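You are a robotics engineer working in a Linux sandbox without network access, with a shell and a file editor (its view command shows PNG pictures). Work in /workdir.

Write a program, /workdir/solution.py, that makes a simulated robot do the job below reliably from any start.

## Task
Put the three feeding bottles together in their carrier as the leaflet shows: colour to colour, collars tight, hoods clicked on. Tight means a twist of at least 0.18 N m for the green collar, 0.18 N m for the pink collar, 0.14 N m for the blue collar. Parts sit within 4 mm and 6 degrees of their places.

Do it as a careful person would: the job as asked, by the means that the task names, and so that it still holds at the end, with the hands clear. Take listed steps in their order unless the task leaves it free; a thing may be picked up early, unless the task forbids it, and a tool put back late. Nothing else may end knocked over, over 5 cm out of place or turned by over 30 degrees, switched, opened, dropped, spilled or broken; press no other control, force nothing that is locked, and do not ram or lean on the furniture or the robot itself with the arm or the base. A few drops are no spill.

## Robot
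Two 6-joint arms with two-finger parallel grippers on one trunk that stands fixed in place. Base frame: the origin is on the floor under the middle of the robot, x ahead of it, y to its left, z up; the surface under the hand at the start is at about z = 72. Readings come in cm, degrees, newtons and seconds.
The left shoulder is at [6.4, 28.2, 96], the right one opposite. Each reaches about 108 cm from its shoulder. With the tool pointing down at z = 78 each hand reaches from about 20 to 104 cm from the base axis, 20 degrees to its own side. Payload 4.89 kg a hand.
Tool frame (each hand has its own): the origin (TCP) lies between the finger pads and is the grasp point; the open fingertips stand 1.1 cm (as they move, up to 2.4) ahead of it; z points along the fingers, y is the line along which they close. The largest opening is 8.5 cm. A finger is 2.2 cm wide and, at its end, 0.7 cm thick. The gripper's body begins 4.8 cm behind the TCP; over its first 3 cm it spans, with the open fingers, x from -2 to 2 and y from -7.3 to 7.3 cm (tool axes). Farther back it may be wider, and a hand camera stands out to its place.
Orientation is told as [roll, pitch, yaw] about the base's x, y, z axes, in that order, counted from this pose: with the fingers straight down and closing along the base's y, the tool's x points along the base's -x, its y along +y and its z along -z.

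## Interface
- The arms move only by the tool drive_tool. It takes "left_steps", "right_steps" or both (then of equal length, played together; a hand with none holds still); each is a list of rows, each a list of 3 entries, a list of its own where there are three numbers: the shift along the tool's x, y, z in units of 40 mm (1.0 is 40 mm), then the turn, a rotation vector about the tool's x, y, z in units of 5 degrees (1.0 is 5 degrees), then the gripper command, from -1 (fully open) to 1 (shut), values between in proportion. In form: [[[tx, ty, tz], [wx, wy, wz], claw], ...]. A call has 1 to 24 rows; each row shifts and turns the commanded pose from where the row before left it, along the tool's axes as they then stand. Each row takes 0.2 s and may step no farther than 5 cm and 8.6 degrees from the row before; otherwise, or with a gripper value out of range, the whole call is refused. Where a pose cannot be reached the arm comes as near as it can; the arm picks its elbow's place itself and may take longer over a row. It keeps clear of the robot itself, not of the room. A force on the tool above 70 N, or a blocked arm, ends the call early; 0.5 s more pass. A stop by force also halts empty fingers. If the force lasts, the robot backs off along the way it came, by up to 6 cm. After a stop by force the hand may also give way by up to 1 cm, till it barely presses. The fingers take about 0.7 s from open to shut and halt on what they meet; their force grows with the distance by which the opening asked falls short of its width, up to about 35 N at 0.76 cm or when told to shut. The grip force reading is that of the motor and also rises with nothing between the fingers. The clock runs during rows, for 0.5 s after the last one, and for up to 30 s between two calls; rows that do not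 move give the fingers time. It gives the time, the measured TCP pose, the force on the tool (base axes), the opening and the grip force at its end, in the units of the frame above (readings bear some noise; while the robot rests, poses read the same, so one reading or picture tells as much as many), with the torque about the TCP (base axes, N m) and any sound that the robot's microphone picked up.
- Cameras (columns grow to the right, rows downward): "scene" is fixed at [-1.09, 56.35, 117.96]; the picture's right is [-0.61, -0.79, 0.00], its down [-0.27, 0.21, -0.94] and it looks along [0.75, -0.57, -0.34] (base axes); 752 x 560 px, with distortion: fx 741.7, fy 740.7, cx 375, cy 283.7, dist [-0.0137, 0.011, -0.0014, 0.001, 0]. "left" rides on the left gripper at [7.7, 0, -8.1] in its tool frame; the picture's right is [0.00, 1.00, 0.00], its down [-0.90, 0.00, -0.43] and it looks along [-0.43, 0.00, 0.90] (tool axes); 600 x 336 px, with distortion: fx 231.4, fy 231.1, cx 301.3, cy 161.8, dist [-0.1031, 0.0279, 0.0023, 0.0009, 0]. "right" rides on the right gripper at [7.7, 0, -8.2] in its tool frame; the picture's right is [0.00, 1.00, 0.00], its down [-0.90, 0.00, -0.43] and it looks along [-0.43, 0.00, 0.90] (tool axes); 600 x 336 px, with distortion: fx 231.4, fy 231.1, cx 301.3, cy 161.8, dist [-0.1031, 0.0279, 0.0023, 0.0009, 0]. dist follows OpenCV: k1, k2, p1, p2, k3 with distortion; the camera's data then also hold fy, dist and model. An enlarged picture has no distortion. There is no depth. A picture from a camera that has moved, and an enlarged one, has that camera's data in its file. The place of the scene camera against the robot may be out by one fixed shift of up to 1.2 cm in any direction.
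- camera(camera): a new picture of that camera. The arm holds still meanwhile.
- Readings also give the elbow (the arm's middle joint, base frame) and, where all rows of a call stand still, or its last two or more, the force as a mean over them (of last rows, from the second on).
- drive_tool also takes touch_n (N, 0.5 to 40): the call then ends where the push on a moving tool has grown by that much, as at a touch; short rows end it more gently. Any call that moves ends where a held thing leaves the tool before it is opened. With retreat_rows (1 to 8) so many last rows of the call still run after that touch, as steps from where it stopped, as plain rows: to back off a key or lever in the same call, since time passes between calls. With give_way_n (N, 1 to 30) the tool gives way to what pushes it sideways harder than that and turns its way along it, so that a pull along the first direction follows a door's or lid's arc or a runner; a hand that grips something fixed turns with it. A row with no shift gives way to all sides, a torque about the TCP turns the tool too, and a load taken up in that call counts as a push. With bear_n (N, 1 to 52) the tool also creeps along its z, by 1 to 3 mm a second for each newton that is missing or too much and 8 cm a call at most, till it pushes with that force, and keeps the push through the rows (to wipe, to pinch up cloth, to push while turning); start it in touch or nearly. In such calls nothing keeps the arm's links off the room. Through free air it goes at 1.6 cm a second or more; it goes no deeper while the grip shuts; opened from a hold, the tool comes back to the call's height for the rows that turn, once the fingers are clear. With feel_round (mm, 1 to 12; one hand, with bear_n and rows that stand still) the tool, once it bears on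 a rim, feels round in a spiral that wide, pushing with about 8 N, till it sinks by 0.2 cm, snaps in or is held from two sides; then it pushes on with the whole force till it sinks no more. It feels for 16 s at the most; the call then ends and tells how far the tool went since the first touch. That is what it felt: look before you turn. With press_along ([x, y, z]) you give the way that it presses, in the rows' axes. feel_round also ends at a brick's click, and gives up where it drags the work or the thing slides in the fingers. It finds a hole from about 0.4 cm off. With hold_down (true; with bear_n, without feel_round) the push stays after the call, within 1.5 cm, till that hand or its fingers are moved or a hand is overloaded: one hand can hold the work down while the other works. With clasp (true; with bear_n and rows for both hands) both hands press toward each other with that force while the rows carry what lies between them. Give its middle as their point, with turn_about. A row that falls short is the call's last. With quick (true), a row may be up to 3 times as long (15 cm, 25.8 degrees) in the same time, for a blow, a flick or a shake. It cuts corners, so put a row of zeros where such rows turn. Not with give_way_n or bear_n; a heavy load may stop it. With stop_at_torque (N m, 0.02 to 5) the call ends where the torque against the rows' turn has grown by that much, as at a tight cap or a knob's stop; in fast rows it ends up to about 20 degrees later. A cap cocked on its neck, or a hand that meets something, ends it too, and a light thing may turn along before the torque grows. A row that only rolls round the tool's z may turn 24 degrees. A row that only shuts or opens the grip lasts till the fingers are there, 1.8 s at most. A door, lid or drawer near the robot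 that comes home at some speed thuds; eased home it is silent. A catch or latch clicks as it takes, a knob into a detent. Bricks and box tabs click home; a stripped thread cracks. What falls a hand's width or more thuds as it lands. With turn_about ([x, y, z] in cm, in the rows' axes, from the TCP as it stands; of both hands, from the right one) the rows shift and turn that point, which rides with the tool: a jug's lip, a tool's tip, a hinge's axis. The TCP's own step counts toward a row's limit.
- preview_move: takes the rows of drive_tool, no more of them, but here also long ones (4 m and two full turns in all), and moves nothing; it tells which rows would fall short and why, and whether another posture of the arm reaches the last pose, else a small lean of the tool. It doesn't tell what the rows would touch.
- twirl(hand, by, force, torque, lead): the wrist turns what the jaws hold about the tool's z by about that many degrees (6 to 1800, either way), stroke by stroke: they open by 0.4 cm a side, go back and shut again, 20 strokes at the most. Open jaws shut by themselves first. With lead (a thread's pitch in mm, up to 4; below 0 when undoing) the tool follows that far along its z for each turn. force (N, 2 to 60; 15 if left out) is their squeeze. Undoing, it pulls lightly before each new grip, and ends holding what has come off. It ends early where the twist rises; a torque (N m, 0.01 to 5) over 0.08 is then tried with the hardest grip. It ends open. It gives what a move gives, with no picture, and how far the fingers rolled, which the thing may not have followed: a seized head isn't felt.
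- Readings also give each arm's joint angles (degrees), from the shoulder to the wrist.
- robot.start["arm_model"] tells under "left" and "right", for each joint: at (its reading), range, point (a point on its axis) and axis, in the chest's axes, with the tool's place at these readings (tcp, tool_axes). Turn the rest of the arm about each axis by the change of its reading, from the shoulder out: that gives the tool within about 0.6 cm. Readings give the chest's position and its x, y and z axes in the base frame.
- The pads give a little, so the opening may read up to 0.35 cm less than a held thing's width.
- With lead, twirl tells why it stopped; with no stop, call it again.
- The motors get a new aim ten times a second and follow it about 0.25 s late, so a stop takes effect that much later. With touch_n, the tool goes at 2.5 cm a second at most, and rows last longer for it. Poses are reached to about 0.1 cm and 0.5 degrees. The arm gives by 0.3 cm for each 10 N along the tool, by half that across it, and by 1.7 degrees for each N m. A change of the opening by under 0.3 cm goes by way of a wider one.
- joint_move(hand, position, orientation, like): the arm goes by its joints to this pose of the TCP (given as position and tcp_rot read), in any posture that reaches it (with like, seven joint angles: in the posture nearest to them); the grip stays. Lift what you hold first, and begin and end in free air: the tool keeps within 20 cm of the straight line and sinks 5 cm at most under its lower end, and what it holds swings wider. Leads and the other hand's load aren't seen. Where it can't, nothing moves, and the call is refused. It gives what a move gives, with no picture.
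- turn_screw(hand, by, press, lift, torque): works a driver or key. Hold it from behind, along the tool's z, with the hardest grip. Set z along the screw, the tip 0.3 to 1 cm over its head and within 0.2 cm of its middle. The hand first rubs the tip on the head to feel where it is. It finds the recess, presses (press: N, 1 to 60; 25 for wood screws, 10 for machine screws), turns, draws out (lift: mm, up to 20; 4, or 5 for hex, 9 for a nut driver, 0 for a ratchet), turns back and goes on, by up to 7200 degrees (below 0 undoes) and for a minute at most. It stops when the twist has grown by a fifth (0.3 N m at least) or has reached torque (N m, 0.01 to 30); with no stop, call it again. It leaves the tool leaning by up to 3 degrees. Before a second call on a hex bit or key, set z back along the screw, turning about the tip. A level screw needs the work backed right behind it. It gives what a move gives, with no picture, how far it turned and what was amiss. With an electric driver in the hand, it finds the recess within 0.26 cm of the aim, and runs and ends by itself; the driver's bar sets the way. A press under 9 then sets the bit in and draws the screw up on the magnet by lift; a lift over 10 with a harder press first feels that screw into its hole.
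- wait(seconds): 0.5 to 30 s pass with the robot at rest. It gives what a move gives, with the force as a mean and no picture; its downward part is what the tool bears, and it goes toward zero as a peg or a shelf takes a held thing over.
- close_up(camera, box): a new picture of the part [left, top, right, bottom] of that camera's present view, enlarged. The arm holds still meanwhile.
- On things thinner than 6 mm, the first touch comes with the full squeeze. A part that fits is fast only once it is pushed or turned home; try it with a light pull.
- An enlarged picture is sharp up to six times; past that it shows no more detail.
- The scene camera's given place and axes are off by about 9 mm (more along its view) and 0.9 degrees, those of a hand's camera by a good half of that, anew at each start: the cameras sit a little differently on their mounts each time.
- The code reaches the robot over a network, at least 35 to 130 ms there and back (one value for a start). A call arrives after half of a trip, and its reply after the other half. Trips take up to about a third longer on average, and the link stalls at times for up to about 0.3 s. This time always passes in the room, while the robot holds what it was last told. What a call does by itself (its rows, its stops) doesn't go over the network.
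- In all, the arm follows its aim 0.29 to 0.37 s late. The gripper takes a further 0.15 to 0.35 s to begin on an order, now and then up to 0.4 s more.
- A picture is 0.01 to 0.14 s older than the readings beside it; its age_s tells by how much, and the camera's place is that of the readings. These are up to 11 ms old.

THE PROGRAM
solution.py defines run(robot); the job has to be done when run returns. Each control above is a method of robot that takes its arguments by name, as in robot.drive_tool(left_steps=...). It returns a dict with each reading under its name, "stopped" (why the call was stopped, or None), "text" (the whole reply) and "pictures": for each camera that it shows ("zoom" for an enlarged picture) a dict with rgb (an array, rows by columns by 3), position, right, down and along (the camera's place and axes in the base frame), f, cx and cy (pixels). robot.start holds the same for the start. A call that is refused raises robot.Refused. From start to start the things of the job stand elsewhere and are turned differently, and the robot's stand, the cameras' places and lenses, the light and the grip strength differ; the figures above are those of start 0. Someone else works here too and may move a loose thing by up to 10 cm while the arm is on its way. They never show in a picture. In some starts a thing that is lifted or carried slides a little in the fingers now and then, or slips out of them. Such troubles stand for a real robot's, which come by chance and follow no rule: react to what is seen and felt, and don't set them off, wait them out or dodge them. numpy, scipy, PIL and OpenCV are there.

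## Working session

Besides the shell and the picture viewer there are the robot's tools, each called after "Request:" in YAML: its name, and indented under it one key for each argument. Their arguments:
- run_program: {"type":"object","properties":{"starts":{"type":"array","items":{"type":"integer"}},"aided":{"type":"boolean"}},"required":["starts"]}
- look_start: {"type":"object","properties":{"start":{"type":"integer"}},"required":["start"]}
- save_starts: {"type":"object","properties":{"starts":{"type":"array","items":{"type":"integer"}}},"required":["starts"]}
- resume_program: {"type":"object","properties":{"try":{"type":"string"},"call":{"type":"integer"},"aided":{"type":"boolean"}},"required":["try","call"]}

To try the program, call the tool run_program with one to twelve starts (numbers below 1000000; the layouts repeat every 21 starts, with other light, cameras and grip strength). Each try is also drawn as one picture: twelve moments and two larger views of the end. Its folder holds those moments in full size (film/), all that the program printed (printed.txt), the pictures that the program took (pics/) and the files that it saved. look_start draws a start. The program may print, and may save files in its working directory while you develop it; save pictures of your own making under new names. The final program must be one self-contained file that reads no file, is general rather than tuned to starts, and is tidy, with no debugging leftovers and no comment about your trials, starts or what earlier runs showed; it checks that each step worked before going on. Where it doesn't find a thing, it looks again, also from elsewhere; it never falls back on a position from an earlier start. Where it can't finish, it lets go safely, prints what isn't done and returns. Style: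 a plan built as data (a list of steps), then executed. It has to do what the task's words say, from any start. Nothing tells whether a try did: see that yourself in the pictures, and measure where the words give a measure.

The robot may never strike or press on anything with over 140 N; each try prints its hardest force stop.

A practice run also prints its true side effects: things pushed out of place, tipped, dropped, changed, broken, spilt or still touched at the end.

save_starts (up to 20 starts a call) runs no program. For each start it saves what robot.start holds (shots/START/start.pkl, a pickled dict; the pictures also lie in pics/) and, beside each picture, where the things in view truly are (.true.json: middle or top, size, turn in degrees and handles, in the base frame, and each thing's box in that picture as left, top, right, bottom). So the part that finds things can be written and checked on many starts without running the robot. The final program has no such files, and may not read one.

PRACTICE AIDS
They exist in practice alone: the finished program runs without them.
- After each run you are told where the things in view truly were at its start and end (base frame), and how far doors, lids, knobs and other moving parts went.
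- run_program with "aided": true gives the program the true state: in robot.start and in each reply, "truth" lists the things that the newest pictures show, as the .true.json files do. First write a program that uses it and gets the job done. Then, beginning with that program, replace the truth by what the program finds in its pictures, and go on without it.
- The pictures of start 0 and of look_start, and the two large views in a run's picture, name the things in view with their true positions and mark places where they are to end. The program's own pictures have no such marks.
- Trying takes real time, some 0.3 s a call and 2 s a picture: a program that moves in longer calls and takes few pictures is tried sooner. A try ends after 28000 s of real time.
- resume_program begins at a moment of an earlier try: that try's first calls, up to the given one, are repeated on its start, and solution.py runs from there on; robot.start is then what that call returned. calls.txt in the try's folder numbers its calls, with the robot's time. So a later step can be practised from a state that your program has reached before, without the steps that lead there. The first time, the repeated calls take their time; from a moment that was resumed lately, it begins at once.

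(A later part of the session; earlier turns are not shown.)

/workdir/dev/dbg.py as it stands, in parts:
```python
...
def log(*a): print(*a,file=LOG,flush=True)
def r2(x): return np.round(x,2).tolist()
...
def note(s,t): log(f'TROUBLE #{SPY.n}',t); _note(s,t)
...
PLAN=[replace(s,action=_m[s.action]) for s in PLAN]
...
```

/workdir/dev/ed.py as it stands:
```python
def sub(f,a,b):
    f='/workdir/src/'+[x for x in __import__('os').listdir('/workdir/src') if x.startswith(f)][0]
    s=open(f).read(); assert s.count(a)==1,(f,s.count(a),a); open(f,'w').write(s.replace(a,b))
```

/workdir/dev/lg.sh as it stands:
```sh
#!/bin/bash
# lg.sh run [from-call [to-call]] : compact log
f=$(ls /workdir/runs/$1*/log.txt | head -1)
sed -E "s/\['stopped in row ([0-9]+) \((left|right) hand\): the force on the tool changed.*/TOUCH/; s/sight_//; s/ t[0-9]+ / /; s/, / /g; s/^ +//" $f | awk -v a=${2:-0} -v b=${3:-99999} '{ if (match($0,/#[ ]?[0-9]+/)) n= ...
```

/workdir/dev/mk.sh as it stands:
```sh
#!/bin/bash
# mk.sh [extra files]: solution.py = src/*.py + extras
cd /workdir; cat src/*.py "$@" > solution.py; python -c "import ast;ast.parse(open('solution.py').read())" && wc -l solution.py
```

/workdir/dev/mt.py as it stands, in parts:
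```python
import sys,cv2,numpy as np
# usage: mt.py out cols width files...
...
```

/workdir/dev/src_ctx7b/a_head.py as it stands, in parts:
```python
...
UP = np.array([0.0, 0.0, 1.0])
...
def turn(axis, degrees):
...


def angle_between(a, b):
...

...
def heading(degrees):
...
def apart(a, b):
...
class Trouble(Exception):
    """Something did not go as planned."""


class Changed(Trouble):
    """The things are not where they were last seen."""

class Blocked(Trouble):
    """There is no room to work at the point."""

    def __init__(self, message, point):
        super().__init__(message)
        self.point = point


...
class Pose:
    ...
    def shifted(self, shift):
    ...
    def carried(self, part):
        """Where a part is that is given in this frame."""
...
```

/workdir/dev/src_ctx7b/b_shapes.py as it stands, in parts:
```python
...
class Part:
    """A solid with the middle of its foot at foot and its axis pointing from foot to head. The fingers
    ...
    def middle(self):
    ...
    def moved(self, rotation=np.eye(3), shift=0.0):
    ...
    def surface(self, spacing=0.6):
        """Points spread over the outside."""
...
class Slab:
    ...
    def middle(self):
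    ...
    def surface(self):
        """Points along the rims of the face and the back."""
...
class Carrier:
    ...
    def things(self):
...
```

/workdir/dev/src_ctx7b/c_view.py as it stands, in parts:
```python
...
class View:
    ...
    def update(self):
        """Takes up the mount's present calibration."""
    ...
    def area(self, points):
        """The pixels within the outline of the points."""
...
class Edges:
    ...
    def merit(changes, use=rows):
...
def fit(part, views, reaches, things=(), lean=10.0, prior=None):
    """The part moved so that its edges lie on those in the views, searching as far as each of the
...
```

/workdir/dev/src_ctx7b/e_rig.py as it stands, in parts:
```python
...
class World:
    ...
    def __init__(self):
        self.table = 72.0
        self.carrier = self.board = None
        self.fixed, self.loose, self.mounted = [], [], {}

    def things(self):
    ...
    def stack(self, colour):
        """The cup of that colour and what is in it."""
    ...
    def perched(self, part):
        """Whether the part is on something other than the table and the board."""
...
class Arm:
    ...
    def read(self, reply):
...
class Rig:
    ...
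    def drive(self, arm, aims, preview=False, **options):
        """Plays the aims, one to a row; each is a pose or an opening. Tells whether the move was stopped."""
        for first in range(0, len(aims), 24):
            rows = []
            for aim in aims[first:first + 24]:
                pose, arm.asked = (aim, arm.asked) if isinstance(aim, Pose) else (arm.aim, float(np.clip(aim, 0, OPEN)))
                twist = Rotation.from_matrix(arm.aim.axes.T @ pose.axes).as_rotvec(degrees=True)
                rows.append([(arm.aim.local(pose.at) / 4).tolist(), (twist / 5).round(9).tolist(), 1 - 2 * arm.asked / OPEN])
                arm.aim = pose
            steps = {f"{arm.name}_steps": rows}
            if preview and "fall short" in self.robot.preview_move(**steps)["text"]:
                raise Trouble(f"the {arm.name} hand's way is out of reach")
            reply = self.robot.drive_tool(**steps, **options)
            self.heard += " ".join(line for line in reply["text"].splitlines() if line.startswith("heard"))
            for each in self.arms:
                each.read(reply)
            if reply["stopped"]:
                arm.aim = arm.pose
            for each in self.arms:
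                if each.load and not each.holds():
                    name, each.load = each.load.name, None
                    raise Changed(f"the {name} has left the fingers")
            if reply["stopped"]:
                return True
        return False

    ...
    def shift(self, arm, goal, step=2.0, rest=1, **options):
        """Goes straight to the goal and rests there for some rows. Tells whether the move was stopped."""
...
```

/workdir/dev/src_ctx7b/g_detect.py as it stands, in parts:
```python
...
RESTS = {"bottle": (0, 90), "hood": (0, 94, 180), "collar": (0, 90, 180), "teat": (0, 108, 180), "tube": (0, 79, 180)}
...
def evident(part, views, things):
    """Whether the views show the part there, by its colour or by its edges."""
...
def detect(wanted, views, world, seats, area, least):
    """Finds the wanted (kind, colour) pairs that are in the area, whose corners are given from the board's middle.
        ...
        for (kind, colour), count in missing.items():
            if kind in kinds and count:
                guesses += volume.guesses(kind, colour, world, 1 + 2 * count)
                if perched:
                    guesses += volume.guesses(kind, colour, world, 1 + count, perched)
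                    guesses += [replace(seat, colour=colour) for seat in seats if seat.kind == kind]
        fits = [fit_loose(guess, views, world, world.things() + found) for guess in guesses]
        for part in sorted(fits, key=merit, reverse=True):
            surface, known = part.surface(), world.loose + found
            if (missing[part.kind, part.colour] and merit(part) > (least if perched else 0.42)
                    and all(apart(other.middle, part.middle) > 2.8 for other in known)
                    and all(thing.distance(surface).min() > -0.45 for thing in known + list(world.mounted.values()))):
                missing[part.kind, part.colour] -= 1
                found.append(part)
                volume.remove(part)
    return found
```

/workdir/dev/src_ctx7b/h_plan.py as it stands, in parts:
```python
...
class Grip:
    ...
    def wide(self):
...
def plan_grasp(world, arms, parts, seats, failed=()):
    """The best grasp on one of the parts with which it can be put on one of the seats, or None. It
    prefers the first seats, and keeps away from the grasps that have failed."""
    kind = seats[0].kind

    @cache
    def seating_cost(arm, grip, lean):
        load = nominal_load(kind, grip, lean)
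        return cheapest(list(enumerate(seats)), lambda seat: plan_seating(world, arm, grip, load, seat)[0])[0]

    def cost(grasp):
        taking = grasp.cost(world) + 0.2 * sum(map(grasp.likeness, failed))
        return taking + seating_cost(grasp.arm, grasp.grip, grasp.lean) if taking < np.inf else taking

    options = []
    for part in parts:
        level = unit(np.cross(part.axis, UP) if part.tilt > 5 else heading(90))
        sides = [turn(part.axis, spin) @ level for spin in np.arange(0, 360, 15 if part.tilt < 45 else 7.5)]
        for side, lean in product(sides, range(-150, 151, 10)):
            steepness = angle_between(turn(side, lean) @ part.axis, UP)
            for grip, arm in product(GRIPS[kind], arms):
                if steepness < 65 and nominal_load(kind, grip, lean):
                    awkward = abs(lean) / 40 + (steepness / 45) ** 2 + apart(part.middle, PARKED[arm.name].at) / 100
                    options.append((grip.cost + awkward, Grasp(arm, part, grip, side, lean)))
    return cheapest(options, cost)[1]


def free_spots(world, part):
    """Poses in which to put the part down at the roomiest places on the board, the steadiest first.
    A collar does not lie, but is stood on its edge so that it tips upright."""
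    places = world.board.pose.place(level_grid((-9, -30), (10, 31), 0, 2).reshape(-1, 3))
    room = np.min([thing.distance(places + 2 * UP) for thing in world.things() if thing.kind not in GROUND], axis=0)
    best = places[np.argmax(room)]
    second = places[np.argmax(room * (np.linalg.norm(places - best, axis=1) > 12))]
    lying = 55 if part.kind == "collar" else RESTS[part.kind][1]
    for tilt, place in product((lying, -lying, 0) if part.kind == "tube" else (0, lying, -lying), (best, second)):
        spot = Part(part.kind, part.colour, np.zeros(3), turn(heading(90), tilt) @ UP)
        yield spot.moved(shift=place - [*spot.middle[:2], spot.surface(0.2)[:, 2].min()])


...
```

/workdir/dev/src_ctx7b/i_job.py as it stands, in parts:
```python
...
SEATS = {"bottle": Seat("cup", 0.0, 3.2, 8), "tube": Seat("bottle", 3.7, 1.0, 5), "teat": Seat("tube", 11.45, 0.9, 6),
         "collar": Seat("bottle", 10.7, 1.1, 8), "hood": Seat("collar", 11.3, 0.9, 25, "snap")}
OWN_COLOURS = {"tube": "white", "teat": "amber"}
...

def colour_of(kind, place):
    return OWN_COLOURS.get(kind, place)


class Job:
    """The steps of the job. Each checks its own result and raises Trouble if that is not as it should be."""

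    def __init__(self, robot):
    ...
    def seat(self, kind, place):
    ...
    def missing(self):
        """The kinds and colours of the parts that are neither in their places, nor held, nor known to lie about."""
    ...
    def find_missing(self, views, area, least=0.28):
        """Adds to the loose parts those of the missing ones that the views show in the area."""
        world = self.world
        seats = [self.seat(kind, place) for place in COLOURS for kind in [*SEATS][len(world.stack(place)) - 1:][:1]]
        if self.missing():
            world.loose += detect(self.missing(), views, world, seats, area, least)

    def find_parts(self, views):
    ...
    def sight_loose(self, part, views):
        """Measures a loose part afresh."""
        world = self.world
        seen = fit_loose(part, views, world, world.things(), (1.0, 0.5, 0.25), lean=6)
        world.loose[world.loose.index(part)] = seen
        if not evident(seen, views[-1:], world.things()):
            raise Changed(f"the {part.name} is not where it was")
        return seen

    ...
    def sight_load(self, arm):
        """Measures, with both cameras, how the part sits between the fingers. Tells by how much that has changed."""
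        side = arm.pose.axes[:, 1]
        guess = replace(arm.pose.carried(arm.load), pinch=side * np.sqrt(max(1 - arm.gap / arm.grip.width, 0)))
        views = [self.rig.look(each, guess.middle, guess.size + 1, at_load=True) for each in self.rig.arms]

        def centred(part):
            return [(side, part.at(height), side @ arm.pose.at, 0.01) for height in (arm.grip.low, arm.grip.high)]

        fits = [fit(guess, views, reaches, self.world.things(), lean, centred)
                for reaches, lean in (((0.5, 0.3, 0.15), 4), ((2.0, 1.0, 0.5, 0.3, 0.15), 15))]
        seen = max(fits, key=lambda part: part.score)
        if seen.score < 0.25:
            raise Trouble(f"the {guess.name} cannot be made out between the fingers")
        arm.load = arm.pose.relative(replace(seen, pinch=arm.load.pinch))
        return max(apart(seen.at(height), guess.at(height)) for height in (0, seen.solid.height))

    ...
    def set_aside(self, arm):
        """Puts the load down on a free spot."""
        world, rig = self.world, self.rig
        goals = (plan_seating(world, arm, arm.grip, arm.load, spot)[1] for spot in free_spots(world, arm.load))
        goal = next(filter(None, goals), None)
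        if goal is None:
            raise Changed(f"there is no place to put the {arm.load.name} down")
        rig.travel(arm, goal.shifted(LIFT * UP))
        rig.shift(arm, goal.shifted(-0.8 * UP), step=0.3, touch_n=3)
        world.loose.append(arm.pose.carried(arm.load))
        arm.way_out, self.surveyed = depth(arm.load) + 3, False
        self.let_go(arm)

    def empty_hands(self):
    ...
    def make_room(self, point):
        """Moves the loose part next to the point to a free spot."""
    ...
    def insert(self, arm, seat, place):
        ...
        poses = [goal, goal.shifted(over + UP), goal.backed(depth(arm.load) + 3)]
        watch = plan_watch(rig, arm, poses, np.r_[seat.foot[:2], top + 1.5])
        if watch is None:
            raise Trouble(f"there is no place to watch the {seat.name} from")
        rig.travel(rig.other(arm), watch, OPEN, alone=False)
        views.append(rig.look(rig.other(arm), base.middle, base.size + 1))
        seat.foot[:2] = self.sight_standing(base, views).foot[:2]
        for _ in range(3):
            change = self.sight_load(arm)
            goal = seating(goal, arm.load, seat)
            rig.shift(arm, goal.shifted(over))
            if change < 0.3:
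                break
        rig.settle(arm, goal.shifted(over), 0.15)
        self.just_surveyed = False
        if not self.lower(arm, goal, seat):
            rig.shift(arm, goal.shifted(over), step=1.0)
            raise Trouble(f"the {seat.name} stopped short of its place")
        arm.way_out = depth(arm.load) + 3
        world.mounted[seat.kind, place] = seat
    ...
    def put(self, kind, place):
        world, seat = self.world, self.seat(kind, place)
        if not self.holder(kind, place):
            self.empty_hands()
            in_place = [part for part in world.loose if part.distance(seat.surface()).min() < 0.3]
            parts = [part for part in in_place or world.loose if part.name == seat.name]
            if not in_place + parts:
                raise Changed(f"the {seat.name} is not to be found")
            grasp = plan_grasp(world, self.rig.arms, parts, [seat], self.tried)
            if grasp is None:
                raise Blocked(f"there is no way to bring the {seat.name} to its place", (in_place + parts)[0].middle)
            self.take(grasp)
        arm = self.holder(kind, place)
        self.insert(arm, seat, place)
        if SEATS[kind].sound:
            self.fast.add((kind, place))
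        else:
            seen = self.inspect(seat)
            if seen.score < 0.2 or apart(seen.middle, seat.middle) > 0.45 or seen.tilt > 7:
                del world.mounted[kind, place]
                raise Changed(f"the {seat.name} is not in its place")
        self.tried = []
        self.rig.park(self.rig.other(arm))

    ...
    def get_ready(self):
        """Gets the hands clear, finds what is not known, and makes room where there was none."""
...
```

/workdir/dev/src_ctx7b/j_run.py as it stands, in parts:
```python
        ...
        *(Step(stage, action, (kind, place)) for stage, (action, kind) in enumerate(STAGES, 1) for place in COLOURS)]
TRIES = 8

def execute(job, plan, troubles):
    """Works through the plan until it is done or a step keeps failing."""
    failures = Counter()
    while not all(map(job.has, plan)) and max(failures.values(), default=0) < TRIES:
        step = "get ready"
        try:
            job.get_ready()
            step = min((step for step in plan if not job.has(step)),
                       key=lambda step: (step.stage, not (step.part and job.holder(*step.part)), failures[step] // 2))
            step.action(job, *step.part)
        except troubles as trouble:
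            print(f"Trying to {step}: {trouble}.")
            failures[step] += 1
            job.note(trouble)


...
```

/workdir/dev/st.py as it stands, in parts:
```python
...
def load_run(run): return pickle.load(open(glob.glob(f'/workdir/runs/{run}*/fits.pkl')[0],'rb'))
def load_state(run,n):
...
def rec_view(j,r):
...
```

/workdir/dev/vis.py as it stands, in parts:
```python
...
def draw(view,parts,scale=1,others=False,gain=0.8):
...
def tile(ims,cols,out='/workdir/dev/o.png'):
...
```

View /workdir/dev/o.png

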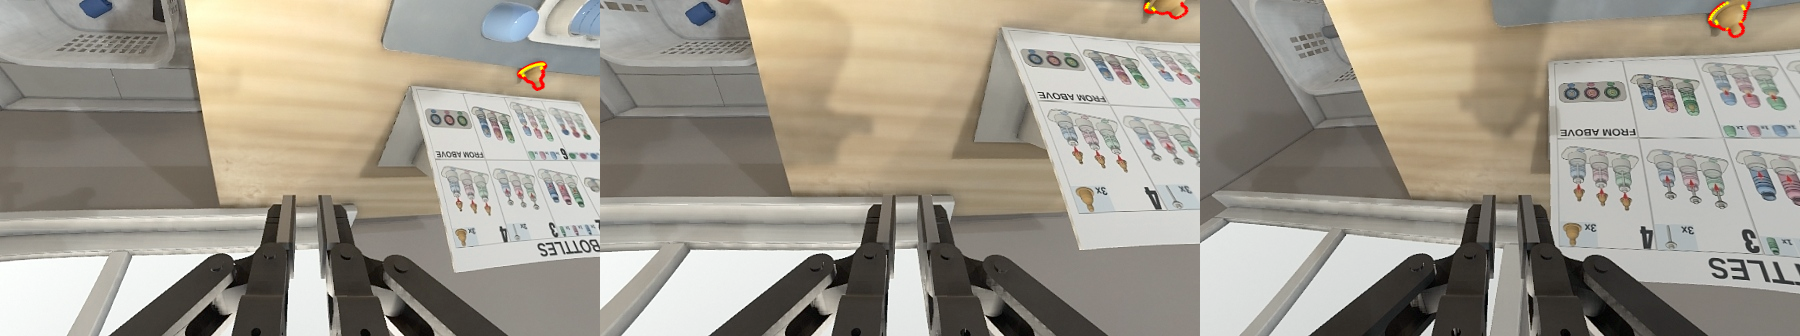

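```bash
cd /workdir && cat dev/ed.py && python - <<'E'
exec(open('/workdir/dev/ed.py').read())
# ---- spots
sub('h','''def free_spots(world, part):
    """Poses in which to put the part down at the roomiest places on the board, the steadiest first.
    A collar does not lie, but is stood on its edge so that it tips upright."""
''','''# The ways to put a part down, the best first: its tilt, and how far over the board it is let go.
# A collar does not lie, but tips upright from its edge.
PUT_DOWN = {"bottle": [(0, 0), (90, 0), (-90, 0)], "tube": [(79, 0), (-79, 0), (0, 0)], "teat": [(0, 0), (108, 0), (-108, 0)],
            "collar": [(0, 0), (58, 0), (-58, 0), (60, 2), (-60, 2)], "hood": [(0, 0), (94, 0), (-94, 0)]}


def free_spots(world, part):
    """Poses in which to put the part down at the roomiest places on the board, the best first and upside down last."""
''')
sub('h','''    lying = 55 if part.kind == "collar" else RESTS[part.kind][1]
    for tilt, place in product((lying, -lying, 0) if part.kind == "tube" else (0, lying, -lying), (best, second)):
        spot = Part(part.kind, part.colour, np.zeros(3), turn(heading(90), tilt) @ UP)
        yield spot.moved(shift=place - [*spot.middle[:2], spot.surface(0.2)[:, 2].min()])
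''','''    for (tilt, rise), place in product(PUT_DOWN[part.kind] + [(180, 0)], (best, second)):
        spot = Part(part.kind, part.colour, np.zeros(3), turn(heading(90), tilt) @ UP)
        yield spot.moved(shift=place - [*spot.middle[:2], spot.surface(0.2)[:, 2].min() - rise])
''')
sub('h','range(-150, 151, 10)','range(-170, 181, 10)')
# ---- fingers open after a slip
sub('e','''                    name, each.load = each.load.name, None
''','''                    name, each.load, each.way_out = each.load.name, None, max(each.way_out, 1.0)
''')
# ---- places that a closer look has ruled out
sub('e','''        self.fixed, self.loose, self.mounted = [], [], {}
''','''        self.fixed, self.loose, self.mounted, self.ruled_out = [], [], {}, []
''')
sub('g','''            surface, known = part.surface(), world.loose + found
            if (missing[part.kind, part.colour] and merit(part) > (least if perched else 0.42)
''','''            surface, known = part.surface(), world.loose + found
            lenient = perched and all(apart(point, part.middle) > 2 for point in world.ruled_out)
            if (missing[part.kind, part.colour] and merit(part) > (least if lenient else 0.42)
''')
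sub('i','''        if not evident(seen, views[-1:], world.things()):
''','''        if not evident(seen, views[-1:], world.things()):
            world.ruled_out.append(part.middle)
''')
# ---- parts that have fallen into their place
sub('i','''def colour_of(kind, place):
    return OWN_COLOURS.get(kind, place)
''','''def colour_of(kind, place):
    return OWN_COLOURS.get(kind, place)


def sits_on(part, seat):
    return part.name == seat.name and apart(part.middle, seat.middle) < 0.45 and part.tilt < 7
''')
sub('i','''        """Adds to the loose parts those of the missing ones that the views show in the area."""
        world = self.world
        seats = [self.seat(kind, place) for place in COLOURS for kind in [*SEATS][len(world.stack(place)) - 1:][:1]]
        if self.missing():
            world.loose += detect(self.missing(), views, world, seats, area, least)
''','''        """Notes the missing parts that the views show in the area. One that needs no click may be in its place."""
        world = self.world
        seats = {(kind, place): self.seat(kind, place)
                 for place in COLOURS for kind in [*SEATS][len(world.stack(place)) - 1:][:1]}
        for part in detect(self.missing(), views, world, seats.values(), area, least) if self.missing() else ():
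            taken = {key: seat for key, seat in seats.items() if sits_on(part, seat) and not SEATS[part.kind].sound}
            world.mounted.update(taken)
            if not taken:
                world.loose.append(part)
''')
sub('i','''            if seen.score < 0.2 or apart(seen.middle, seat.middle) > 0.45 or seen.tilt > 7:
''','''            if seen.score < 0.2 or not sits_on(seen, seat):
''')
# ---- a load that is not as it was thought to be
sub('i','''        seen = max(fits, key=lambda part: part.score)
        if seen.score < 0.25:
            raise Trouble(f"the {guess.name} cannot be made out between the fingers")
''','''        if max(part.score for part in fits) < 0.42:
            fits += [fit(guess.moved(shift=-guess.middle).moved(turn(side, degrees), guess.middle),
                         views, wide, self.world.things(), 15, centred) for degrees in range(30, 360, 30)]
        seen = max(fits, key=lambda part: part.score)
        if seen.score < 0.25:
            raise Trouble(f"the {guess.name} cannot be made out between the fingers")
''')
sub('i','''        fits = [fit(guess, views, reaches, self.world.things(), lean, centred)
                for reaches, lean in (((0.5, 0.3, 0.15), 4), ((2.0, 1.0, 0.5, 0.3, 0.15), 15))]
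''','''        wide = (2.0, 1.0, 0.5, 0.3, 0.15)
        fits = [fit(guess, views, reaches, self.world.things(), lean, centred) for reaches, lean in ((wide[2:], 4), (wide, 15))]
''')
sub('i','''            change = self.sight_load(arm)
''','''            change = self.sight_load(arm)
            if angle_between(goal.axes @ arm.load.axis, UP) > 25:
                raise Trouble(f"the {seat.name} is turned in the fingers")
''')
sub('j','TRIES = 8','TRIES = 12')
E
grep -n "def sight_load" -A22 src/i_job.py; awk 'length>126{print FILENAME": "FNR": "length}' src/*.py
```

```text
def sub(f,a,b):
    f='/workdir/src/'+[x for x in __import__('os').listdir('/workdir/src') if x.startswith(f)][0]
    s=open(f).read(); assert s.count(a)==1,(f,s.count(a),a); open(f,'w').write(s.replace(a,b))
191:    def sight_load(self, arm):
192-        """Measures, with both cameras, how the part sits between the fingers. Tells by how much that has changed."""
193-        side = arm.pose.axes[:, 1]
194-        guess = replace(arm.pose.carried(arm.load), pinch=side * np.sqrt(max(1 - arm.gap / arm.grip.width, 0)))
195-        views = [self.rig.look(each, guess.middle, guess.size + 1, at_load=True) for each in self.rig.arms]
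196-
197-        def centred(part):
198-            return [(side, part.at(height), side @ arm.pose.at, 0.01) for height in (arm.grip.low, arm.grip.high)]
199-
200-        wide = (2.0, 1.0, 0.5, 0.3, 0.15)
201-        fits = [fit(guess, views, reaches, self.world.things(), lean, centred) for reaches, lean in ((wide[2:], 4), (wide, 15))]
202-        if max(part.score for part in fits) < 0.42:
203-            fits += [fit(guess.moved(shift=-guess.middle).moved(turn(side, degrees), guess.middle),
204-                         views, wide, self.world.things(), 15, centred) for degrees in range(30, 360, 30)]
205-        seen = max(fits, key=lambda part: part.score)
206-        if seen.score < 0.25:
207-            raise Trouble(f"the {guess.name} cannot be made out between the fingers")
208-        arm.load = arm.pose.relative(replace(seen, pinch=arm.load.pinch))
209-        return max(apart(seen.at(height), guess.at(height)) for height in (0, seen.solid.height))
210-
211-    def inspect(self, seat):
212-        """Measures, with both cameras, a part that should be on its seat."""
213-        views = [self.rig.look(arm, seat.middle, seat.size + 1) for arm in self.rig.arms]
src/i_job.py: 201: 128
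```

```bash
cd /workdir && python - <<'E'
exec(open('/workdir/dev/ed.py').read())
sub('i','''        wide = (2.0, 1.0, 0.5, 0.3, 0.15)
        fits = [fit(guess, views, reaches, self.world.things(), lean, centred) for reaches, lean in ((wide[2:], 4), (wide, 15))]
        if max(part.score for part in fits) < 0.42:
            fits += [fit(guess.moved(shift=-guess.middle).moved(turn(side, degrees), guess.middle),
                         views, wide, self.world.things(), 15, centred) for degrees in range(30, 360, 30)]
''','''        def searched(degrees):
            turned = guess.moved(shift=-guess.middle).moved(turn(side, degrees), guess.middle)
            return fit(turned, views, (2.0, 1.0, 0.5, 0.3, 0.15), self.world.things(), 15, centred)

        fits = [fit(guess, views, (0.5, 0.3, 0.15), self.world.things(), 4, centred), searched(0)]
        if max(part.score for part in fits) < 0.42:
            fits += map(searched, range(30, 360, 30))
''')
sub('i','''def sits_on(part, seat):
    return part.name == seat.name and apart(part.middle, seat.middle) < 0.45 and part.tilt < 7
''','''def misfit(part, seat):
    """How far a part is seen off its seat; over 1 is more than an error of sight."""
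    return max(apart(part.middle, seat.middle) / 0.45, part.tilt / 7) if part.name == seat.name else np.inf
''')
sub('i','if sits_on(part, seat) and not','if misfit(part, seat) < 0.65 and not')
sub('i','if seen.score < 0.2 or not sits_on(seen, seat):','if seen.score < 0.2 or misfit(seen, seat) > 1:')
E
awk 'length>126{print FILENAME": "FNR": "length}' src/*.py; cat dev/stress.sh; (timeout 550 python dev/sim.py drop=0.004 tilt=180 kind=collar 1 2 3 4 5 6 > /tmp/a.txt 2>&1 &); timeout 550 python dev/sim.py drop=0.004 tilt=180 kind=collar 7 8 9 10 11 12 | grep -v "is tight" | cut -c1-140; sleep 5; grep -v "is tight" /tmp/a.txt | cut -c1-140
```

```text
#!/bin/bash
# stress.sh tag from to [opts]
export OMP_NUM_THREADS=1; tag=$1; a=$2; b=$3; shift 3
seq $a $b | xargs -P2 -I{} sh -c "timeout 1200 python /workdir/dev/sim.py $* {} > /tmp/st/${tag}_{}.txt 2>&1"
All three bottles are put together.
== 7 seated 15 calls 399 t 891 hits {} cpu 41
   sim: put pink collar at [80.   0.3 73.9] tilt 180
Trying to put the collar at the pink mark: the pink collar has left the fingers.
Trying to put the collar at the pink mark: there is no way to bring the pink collar to its place.
   sim: put pink collar at [72.6 22.3 73.9] tilt 0
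All three bottles are put together.
== 8 seated 15 calls 446 t 999 hits {} cpu 71
Trying to put the bottle at the pink mark: there is no way to bring the pink bottle to its place.
   sim: set down pink bottle [ 44.5 -29.   78.6] 0
   sim: put pink collar at [ 67.2 -20.7  74. ] tilt 180
Trying to put the collar at the pink mark: the pink collar has left the fingers.
Trying to put the collar at the pink mark: there is no way to bring the pink collar to its place.
   sim: put pink collar at [62.3 17.3 74. ] tilt 0
All three bottles are put together.
== 9 seated 15 calls 465 t 1044 hits {} cpu 118
Trying to put the bottle at the pink mark: there is no way to bring the pink bottle to its place.
   sim: set down pink bottle [44.5 -5.  75.6] 90
   sim: put pink collar at [ 67.5 -15.9  74. ] tilt 180
Trying to put the collar at the pink mark: the pink collar has left the fingers.
Trying to put the collar at the pink mark: there is no way to bring the pink collar to its place.
   sim: put pink collar at [ 48.7 -42.6  74. ] tilt 0
All three bottles are put together.
== 10 seated 15 calls 475 t 1081 hits {} cpu 143
   sim: put pink collar at [67.1 -0.4 74. ] tilt 180
Trying to put the collar at the pink mark: the pink collar has left the fingers.
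Trying to put the collar at the pink mark: there is no way to bring the pink collar to its place.
   sim: set down pink collar [62.5 32.  74. ] 180
Trying to put the collar at the pink mark: there is no way to bring the pink collar to its place.
   sim: put pink collar at [62.6 32.2 74. ] tilt 0
All three bottles are put together.
== 11 seated 15 calls 464 t 1039 hits {} cpu 93
   sim: put blue collar at [56.9 -8.3 74. ] tilt 180
Trying to put the collar at the blue mark: the blue collar has left the fingers.
Trying to put the collar at the blue mark: there is no way to bring the blue collar to its place.
   sim: put blue collar at [72.7 26.7 74. ] tilt 0
All three bottles are put together.
== 1 seated 15 calls 439 t 976 hits {} cpu 81
/workdir/src/e_rig.py:103: UserWarning: Gimbal lock detected. Setting third angle to zero since it is not possible to uniquely determine all
  reply = self.robot.drive_tool(**steps, **options)
All three bottles are put together.
== 2 seated 15 calls 407 t 926 hits {} cpu 41
   sim: put pink collar at [ 40.6 -35.7  74. ] tilt 180
Trying to put the collar at the pink mark: the pink collar has left the fingers.
Trying to put the collar at the pink mark: there is no way to bring the pink collar to its place.
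   sim: put pink collar at [57.9 16.6 74. ] tilt 0
All three bottles are put together.
== 3 seated 15 calls 445 t 1003 hits {} cpu 68
   sim: put green collar at [67.8 12.2 74. ] tilt 180
Trying to put the collar at the green mark: the green collar has left the fingers.
Trying to put the collar at the green mark: there is no way to bring the green collar to its place.
   sim: put green collar at [60.8 31.6 74. ] tilt 0
   sim: put pink collar at [67.7 10.5 74. ] tilt 180
Trying to put the collar at the pink mark: the pink collar has left the fingers.
Trying to put the collar at the pink mark: there is no way to bring the pink collar to its place.
   sim: put pink collar at [44.7 -8.1 74. ] tilt 0
All three bottles are put together.
== 4 seated 15 calls 490 t 1101 hits {'board': 4} cpu 142
All three bottles are put together.
== 5 seated 15 calls 411 t 931 hits {} cpu 36
Trying to put the bottle at the pink mark: there is no way to bring the pink bottle to its place.
   sim: set down pink bottle [60.5 20.  78.6] 0
All three bottles are put together.
== 6 seated 15 calls 427 t 960 hits {} cpu 58
```

```bash
cd /workdir && python - <<'E'
exec(open('/workdir/dev/ed.py').read())
sub('i','''        rig.shift(arm, goal.shifted(-0.8 * UP), step=0.3, touch_n=3)
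''','''        beyond = 0.0 if world.perched(goal.carried(arm.load)) else 0.8
        rig.shift(arm, goal.shifted(-beyond * UP), step=0.3, touch_n=3)
''')
E
cat > dev/res.py <<'E'
RESUME=('031_start3004',623)
E
dev/mk.sh dev/dbg.py dev/res.py; sed -n 620,626p runs/031_start3004/calls.txt
```

```text
2091 solution.py
620 822.0 s camera
621 822.1 s preview_move
622 824.1 s drive_tool
623 824.2 s camera
624 852.1 s preview_move
625 855.3 s drive_tool
```

Request:
resume_program:
  try: "031_start3004"
  call: 623
  aided: true

```text
start 3004: the program ran to its end; ended at 3358 s after 2244 calls; force stops 0; side effects: bottles blue collar on the floor; picture: runs/032_start3004/film.png
truly, at the start (base frame, cm): green feeding bottle middle [76.8, 22.3, 78.6], turned -108.0 degrees; vent tube middle [71.3, 37.0, 76.3], turned -11.0 degrees; teat middle [70.0, 23.6, 75.0], turned 88.0 degrees; pink feeding bottle middle [61.5, 37.1, 77.6], turned 124.0 degrees; vent tube middle [62.9, 27.2, 74.2], turned 14.0 degrees; teat middle [46.4, 16.7, 74.5], turned 133.0 degrees; blue feeding bottle middle [65.4, 15.0, 78.6], turned 76.0 degrees; vent tube middle [51.6, 6.9, 74.2], turned 41.0 degrees; teat middle [60.0, -5.8, 75.0], turned -28.0 degrees; green collar middle [65.2, -43.0, 73.0], turned 98.0 degrees; green hood middle [75.5, -30.7, 75.5], turned 57.0 degrees; pink collar middle [72.4, -21.3, 74.0], turned -178.0 degrees; pink hood middle [72.4, -42.7, 75.0], turned -88.0 degrees; blue collar middle [48.6, -5.0, 74.0], turned -75.0 degrees; blue hood middle [57.1, -36.0, 75.5], turned -21.0 degrees; grey draining board middle [63.5, -3.0, 74.7], turned -90.0 degrees
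truly, at the end (base frame, cm): green feeding bottle middle [69.4, 5.3, 79.2], turned -122.0 degrees; teat middle [69.4, 5.2, 87.1], turned 72.0 degrees; pink feeding bottle middle [69.4, -2.9, 79.2], turned 83.0 degrees; teat middle [69.5, -11.1, 87.1], turned -88.0 degrees; blue feeding bottle middle [69.6, -11.1, 79.2], turned 30.0 degrees; vent tube middle [69.5, -11.1, 81.6], turned 37.0 degrees; teat middle [69.4, -2.9, 87.1], turned -7.0 degrees; green collar middle [69.4, 5.3, 85.3], turned 71.0 degrees; green hood middle [75.5, -30.7, 75.5], turned 57.0 degrees; pink collar middle [69.4, -2.9, 85.3], turned 152.0 degrees; pink hood middle [72.4, -42.7, 75.0], turned -88.0 degrees; blue hood middle [57.1, -36.0, 75.5], turned -21.0 degrees
Trying to put the collar at the blue mark: there is no way to bring the blue collar to its place.
Trying to get ready: the blue collar is not where it was.
Trying to put the collar at the blue mark: the blue collar is not to be found.
Trying to put the collar at the blue mark: the blue collar is not to be found.
Trying to put the collar at the blue mark: the blue collar is not to be found.
Trying to put the collar at the blue mark: the blue collar is not to be found.
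Trying to put the collar at the blue mark: the blue collar is not to be found.
Trying to put the collar at the blue mark: the blue collar is not to be found.
Trying to put the collar at the blue mark: the blue collar is not to be found.
Trying to put the collar at the blue mark: the blue collar is not to be found.
Trying to put the collar at the blue mark: the blue collar is not to be found.
Trying to put the collar at the blue mark: the blue collar is not to be found.
Trying to put the collar at the blue mark: the blue collar is not to be found.
Not done: put the collar at the blue mark; tighten the collar at the green mark; tighten the collar at the pink mark; tighten the collar at the blue mark; put the hood at the green mark; put the hood at the pink mark; put the hood at the blue mark
```

```bash
cd /workdir; dev/lg.sh 032_start3004 600 720 | head -40; ls runs/032_start3004 runs/032_start3004/film | head -30
```

```text
>put #623 collar blue
TROUBLE #623 there is no way to bring the blue collar to its place
>make_room #623
TROUBLE #630 the blue collar is not where it was
>survey #630
find_parts #656 ho0.66 ho0.59 ho0.53
find_parts #706 ho0.67 ho0.61 ho0.54
runs/032_start3004:
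calls.txt
film
film.png
fits.pkl
log.txt
pics
printed.txt
solution.py

runs/032_start3004/film:
00_0s.png
01_100s.png
02_171s.png
03_333s.png
04_512s.png
05_895s.png
06_1104s.png
07_1508s.png
08_1857s.png
09_2544s.png
10_2969s.png
11_3358s.png
```

```bash
cd /workdir && python - <<'E'
exec(open('/workdir/dev/st.py').read())
D=load_run('032_start3004'); j=load_state('032_start3004',623)
p=[p for p in j.world.loose if p.kind=='collar']
ims=[draw(rec_view(j,r),p) for r in D['all'] if r['n']<=641][:4]
D0=load_run('031_start3004')
ims+=[draw(rec_view(j,r),p) for r in D0['all'] if 592<r['n']<=623][:2]
tile(ims,3)
for f in D['fits'][:1]: print(f['n'],[t for t in f['truth'] if 'blue collar' in t['name']])
E
python dev/mt.py /tmp/m.png 3 600 runs/032_start3004/film/04* runs/032_start3004/film/05* runs/032_start3004/film/06*; sed -n 585,634p runs/032_start3004/calls.txt | tr '\n' ';'
```

```text
630 [{'name': 'blue collar', 'centre': [118.1, -35.5, 1.0], 'size': [5.1, 5.1, 2.0], 'yaw': -146.0, 'tilt': 180, 'foot_top_z': [0.0, 2.0]}]
585 774.8 s drive_tool;586 775.3 s preview_move;587 780.9 s drive_tool;588 781.0 s preview_move;589 783.4 s drive_tool;590 787.7 s drive_tool;591 789.1 s drive_tool;592 791.6 s drive_tool;593 791.9 s preview_move;594 797.5 s drive_tool;595 797.5 s preview_move;596 800.9 s drive_tool;597 802.1 s drive_tool;598 802.2 s preview_move;599 804.6 s drive_tool;600 804.7 s camera;601 804.8 s preview_move;602 807.0 s drive_tool;603 807.1 s camera;604 807.2 s preview_move;605 809.8 s drive_tool;606 809.9 s camera;607 810.0 s preview_move;608 812.0 s drive_tool;609 812.0 s camera;610 812.2 s preview_move;611 815.6 s drive_tool;612 815.7 s preview_move;613 817.8 s drive_tool;614 817.9 s camera;615 818.0 s preview_move;616 820.2 s drive_tool;617 820.3 s camera;618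 820.4 s preview_move;619 822.8 s drive_tool;620 822.9 s camera;621 823.0 s preview_move;622 825.0 s drive_tool;623 825.1 s camera;624 850.3 s preview_move;625 853.4 s drive_tool;626 853.6 s preview_move;627 859.2 s drive_tool;628 859.2 s preview_move;629 860.2 s drive_tool;630 860.3 s close_up;631 860.5 s preview_move;632 866.1 s drive_tool;633 866.2 s camera;634 866.3 s preview_move;
```

View /workdir/dev/o.png

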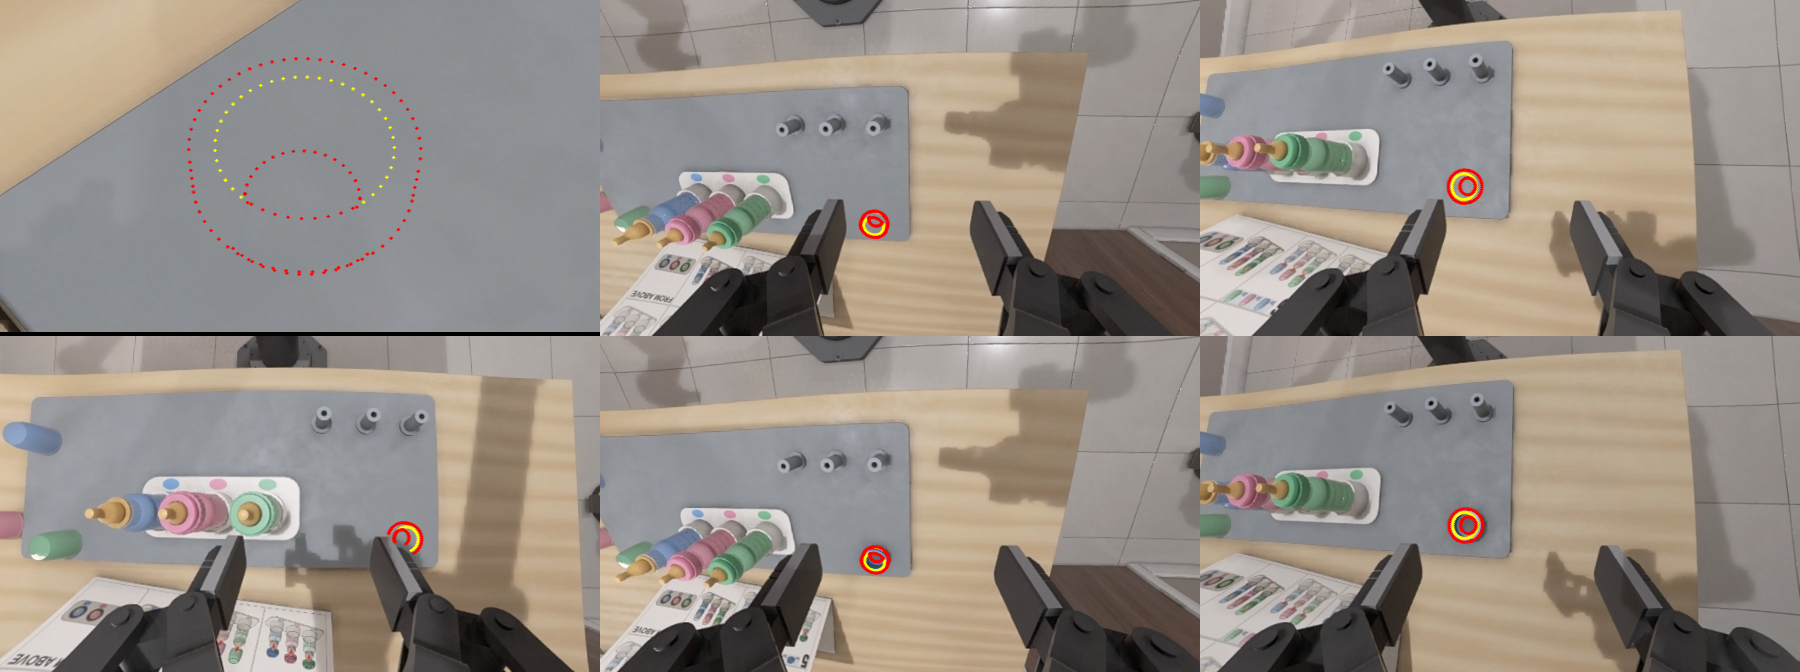

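View /tmp/m.png

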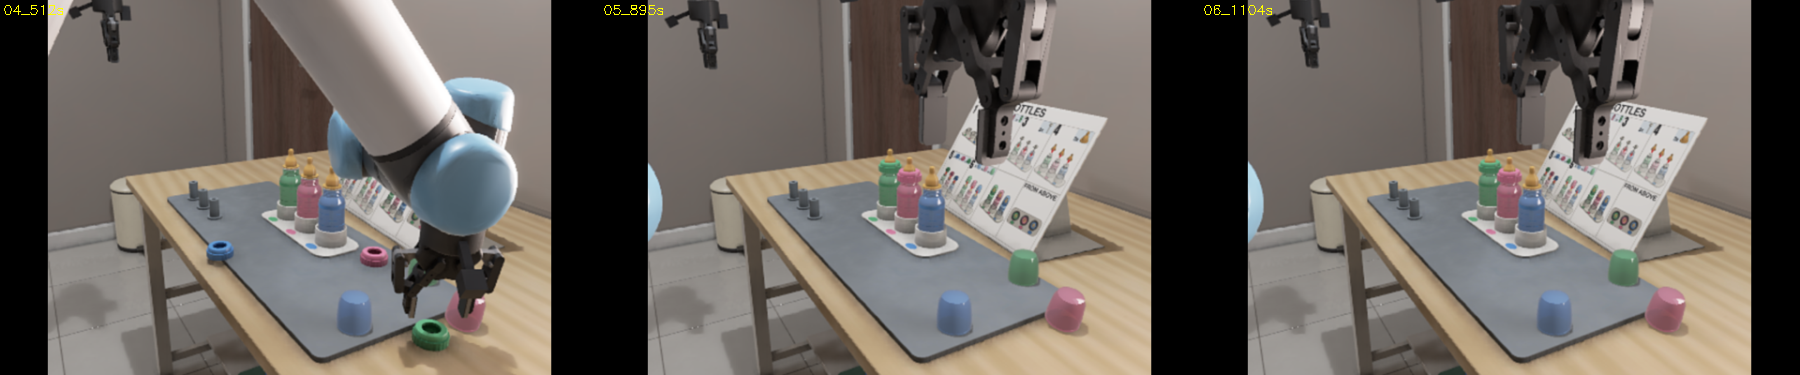

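```bash
cd /workdir && python - <<'E'
exec(open('/workdir/dev/ed.py').read())
sub('a','''    """Something did not go as planned."""
''','''    """Something did not go as planned. weight is how many of a step's tries that uses up."""
    weight = 1
''')
sub('a','''class Blocked(Trouble):''','''class Lost(Changed):
    """A part is nowhere to be seen."""
    weight = 4


class Blocked(Trouble):''')
sub('i','raise Changed(f"the {seat.name} is not to be found")','raise Lost(f"the {seat.name} is not to be found")')
sub('j','failures[step] += 1','failures[step] += getattr(trouble, "weight", 1)')
E
cat > dev/flip.py <<'E'

# ---- practice only: turns the collars upside down, then lets the program turn them back
def execute(job,plan,troubles):
    job.get_ready(); keep=PUT_DOWN['collar']
    def show(): log('COLLARS',[(p.colour,r2(p.middle),round(p.tilt)) for p in job.world.loose if p.kind=='collar'])
    for goal in (180,0):
        PUT_DOWN['collar']=[(125,0),(-125,0),(122,2),(-122,2)] if goal else keep
        for k in range(7 if goal==0 else 4):
            try:
                job.get_ready(); job.empty_hands(); show()
                todo=[p for p in job.world.loose if p.kind=='collar' and abs(p.tilt-goal)>45]
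                if not todo: break
                job.make_room(todo[k%len(todo)].middle); job.tried=[]
            except troubles as t: job.note(t)
    job.get_ready(); show(); PLAN.clear()
E
dev/mk.sh dev/dbg.py dev/flip.py
```

```text
2111 solution.py
```

Request:
run_program:
  starts: [3005,3011]
  aided: true

```text
start 3005: the program ran to its end; ended at 605 s after 365 calls; force stops 0; side effects: none; picture: runs/033_start3005/film.png
truly, at the start (base frame, cm): green feeding bottle middle [67.4, 21.0, 78.6], turned -107.0 degrees; vent tube middle [40.6, 4.8, 76.3], turned 27.0 degrees; teat middle [72.7, 12.3, 75.0], turned -15.0 degrees; pink feeding bottle middle [43.8, 32.8, 78.6], turned -109.0 degrees; vent tube middle [48.6, 10.4, 74.2], turned -6.0 degrees; teat middle [47.9, -13.2, 75.0], turned 126.0 degrees; blue feeding bottle middle [66.6, 47.5, 74.6], turned 173.0 degrees; vent tube middle [56.2, 31.1, 74.2], turned -72.0 degrees; teat middle [61.7, -22.1, 75.0], turned 15.0 degrees; green collar middle [69.2, -33.5, 74.0], turned -127.0 degrees; green hood middle [47.9, -39.6, 74.5], turned -114.0 degrees; pink collar middle [41.7, -6.6, 73.6], turned -174.0 degrees; pink hood middle [41.0, -26.2, 75.0], turned -164.0 degrees; blue collar middle [41.5, 17.5, 73.6], turned -121.0 degrees; blue hood middle [72.4, -24.7, 75.5], turned 178.0 degrees; bottle carrier middle [63.9, 2.0, 74.9], turned -90.0 degrees
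truly, at the end (base frame, cm): green feeding bottle middle [67.4, 21.0, 78.6], turned -107.0 degrees; vent tube middle [40.6, 4.8, 76.3], turned 27.0 degrees; teat middle [72.7, 12.3, 75.0], turned -15.0 degrees; pink feeding bottle middle [43.8, 32.8, 78.6], turned -109.0 degrees; vent tube middle [48.6, 10.4, 74.2], turned -6.0 degrees; teat middle [47.9, -13.2, 75.0], turned 125.0 degrees; blue feeding bottle middle [66.9, 47.5, 74.5], turned 173.0 degrees; vent tube middle [56.2, 31.1, 74.2], turned -72.0 degrees; teat middle [61.7, -22.1, 75.0], turned 15.0 degrees; green collar middle [49.7, 0.7, 74.0], turned -174.0 degrees; green hood middle [47.9, -39.6, 74.5], turned -114.0 degrees; pink collar middle [68.4, 33.5, 74.0], turned -123.0 degrees; pink hood middle [41.0, -26.2, 75.0], turned -164.0 degrees; blue collar middle [53.4, -30.2, 74.0], turned 104.0 degrees; blue hood middle [72.4, -24.7, 75.5], turned 178.0 degrees
All three bottles are put together.

start 3011: the program ran to its end; ended at 614 s after 377 calls; force stops 0; side effects: none; picture: runs/033_start3011/film.png
truly, at the start (base frame, cm): green feeding bottle middle [61.4, 11.8, 78.6], turned 124.0 degrees; vent tube middle [76.3, 17.3, 73.6], turned 87.0 degrees; teat middle [49.4, -21.4, 75.0], turned 118.0 degrees; pink feeding bottle middle [61.3, 32.4, 77.6], turned -122.0 degrees; vent tube middle [45.4, 12.7, 76.3], turned 23.0 degrees; teat middle [72.3, 9.2, 75.0], turned -64.0 degrees; blue feeding bottle middle [68.3, 24.1, 78.6], turned 93.0 degrees; vent tube middle [46.0, 23.7, 76.3], turned -74.0 degrees; teat middle [46.8, -7.6, 74.5], turned -107.0 degrees; green collar middle [49.4, -32.3, 74.0], turned -124.0 degrees; green hood middle [74.0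, -29.8, 75.5], turned 48.0 degrees; pink collar middle [59.4, -39.0, 74.0], turned -35.0 degrees; pink hood middle [63.6, -26.5, 75.5], turned -100.0 degrees; blue collar middle [55.9, -9.8, 74.0], turned -145.0 degrees; blue hood middle [66.2, -48.0, 74.5], turned -166.0 degrees; bottle carrier middle [68.9, -8.0, 74.9], turned -90.0 degrees
truly, at the end (base frame, cm): green feeding bottle middle [61.4, 11.8, 78.6], turned 124.0 degrees; vent tube middle [76.3, 17.3, 73.6], turned 87.0 degrees; teat middle [49.4, -21.4, 75.0], turned 118.0 degrees; pink feeding bottle middle [61.3, 32.4, 77.6], turned -122.0 degrees; vent tube middle [45.4, 12.7, 76.3], turned 23.0 degrees; teat middle [72.3, 9.2, 75.0], turned -64.0 degrees; blue feeding bottle middle [68.3, 24.1, 78.6], turned 93.0 degrees; vent tube middle [46.0, 23.7, 76.3], turned -74.0 degrees; teat middle [46.8, -7.6, 74.5], turned -107.0 degrees; green collar middle [55.0, -16.6, 74.0], turned 85.0 degrees; green hood middle [74.0, -29.8, 75.5], turned 48.0 degrees; pink collar middle [54.2, -40.6, 74.0], turned 71.0 degrees; pink hood middle [63.6, -26.5, 75.5], turned -100.0 degrees; blue collar middle [53.1, -2.1, 74.0], turned -166.0 degrees; blue hood middle [66.2, -48.0, 74.5], turned -166.0 degrees
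truly, parts that move: brown mailer right inner wall turns from 90 (shut) to 0 (open) degrees: 0 at the start, 0 to 0 on the way, 0 at the end
All three bottles are put together.
```

```bash
cd /workdir; for s in 3005 3011; do dev/lg.sh 033_start$s | grep "COLLARS\|TROUBLE\|close_on\|^# " | cut -c1-170; echo; done
```

```text
COLLARS [('blue' [41.5 17.53 73.62] 15) ('green' [69.22 -33.47 74.1] 2) ('pink' [41.69 -6.58 73.63] 14)]
close_on #103 right w5.04 gap 5.07 lean -50
# 109 right {'touch_n': 3} [54.39 -29.34 75.24] gap 5.07 F [-0.2 -1.0 0.8] M [0.04 0.03 0.02] TOUCH
COLLARS [('green' [69.24 -33.46 74.11] 2) ('pink' [41.71 -6.59 73.65] 13) ('blue' [54.35 -29.4 74.11] 180)]
close_on #152 left w5.04 gap 5.02 lean -60
# 159 left {'touch_n': 3} [68.44 33.4 75.41] gap 5.02 F [0.2 0.3 0.3] M [-0.02 -0.01 -0.01] TOUCH
COLLARS [('green' [69.25 -33.47 74.09] 2) ('blue' [54.35 -29.41 74.09] 180) ('pink' [68.29 33.63 74.73] 16)]
close_on #198 right w5.04 gap 5.04 lean -50
COLLARS [('blue' [54.34 -29.39 74.1] 180) ('green' [50.7 -3.49 74.06] 180) ('pink' [68.36 33.55 74.11] 180)]
COLLARS [('blue' [54.34 -29.39 74.1] 180) ('green' [50.7 -3.49 74.06] 180) ('pink' [68.36 33.55 74.11] 180)]
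TROUBLE #239 the blue collar is not where it was
COLLARS [('blue' [56.88 -24.03 74.1] 180) ('green' [50.7 -3.51 74.07] 180) ('pink' [68.29 33.63 74.73] 15)]
close_on #281 left w5.04 gap 5.03 lean -120
COLLARS [('green' [49.72 0.68 74.13] 0) ('blue' [56.9 -24.03 74.09] 180) ('pink' [68.28 33.59 74.71] 15)]
close_on #327 right w5.04 gap 4.94 lean -120
COLLARS [('blue' [53.4 -30.19 74.1] 0) ('green' [49.71 0.71 74.11] 0) ('pink' [68.28 33.65 74.71] 15)]
COLLARS [('blue' [53.4 -30.19 74.1] 0) ('green' [49.71 0.71 74.11] 0) ('pink' [68.28 33.65 74.71] 15)]

COLLARS [('blue' [55.89 -9.81 74.11] 0) ('pink' [59.37 -39.01 74.11] 0) ('green' [49.38 -32.31 74.07] 5)]
close_on #103 right w5.04 gap 5.09 lean -50
COLLARS [('pink' [59.38 -39.03 74.13] 0) ('green' [49.38 -32.33 74.08] 5) ('blue' [55.28 -1.63 74.03] 180)]
close_on #150 right w5.04 gap 5.07 lean -50
COLLARS [('pink' [59.37 -39.03 74.11] 0) ('blue' [55.26 -1.62 74.03] 180) ('green' [56.23 -14.93 74.02] 180)]
close_on #197 right w5.04 gap 5.07 lean -50
# 203 right {'touch_n': 3} [54.27 -39.49 75.09] gap 5.07 F [-0.7 0.2 -0.1] M [0.0 0.0 0.01] TOUCH
COLLARS [('blue' [55.27 -1.6 74.02] 180) ('pink' [54.39 -39.59 74.03] 180) ('green' [56.24 -14.92 74.02] 180)]
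COLLARS [('blue' [55.27 -1.6 74.02] 180) ('pink' [54.39 -39.59 74.03] 180) ('green' [56.24 -14.92 74.02] 180)]
close_on #243 right w5.04 gap 5.03 lean -120
COLLARS [('blue' [53.08 -2.07 74.11] 0) ('pink' [54.4 -39.57 74.03] 180) ('green' [56.25 -14.9 74.03] 180)]
close_on #292 right w5.04 gap 5.03 lean -120
COLLARS [('blue' [53.05 -2.09 74.1] 0) ('green' [54.98 -16.6 74.11] 0) ('pink' [54.38 -39.6 74.05] 180)]
close_on #339 right w5.04 gap 4.97 lean -120
COLLARS [('blue' [53.07 -2.09 74.08] 0) ('pink' [54.21 -40.61 74.1] 0) ('green' [55.0 -16.61 74.09] 0)]
COLLARS [('blue' [53.07 -2.09 74.08] 0) ('pink' [54.21 -40.61 74.1] 0) ('green' [55.0 -16.61 74.09] 0)]
```

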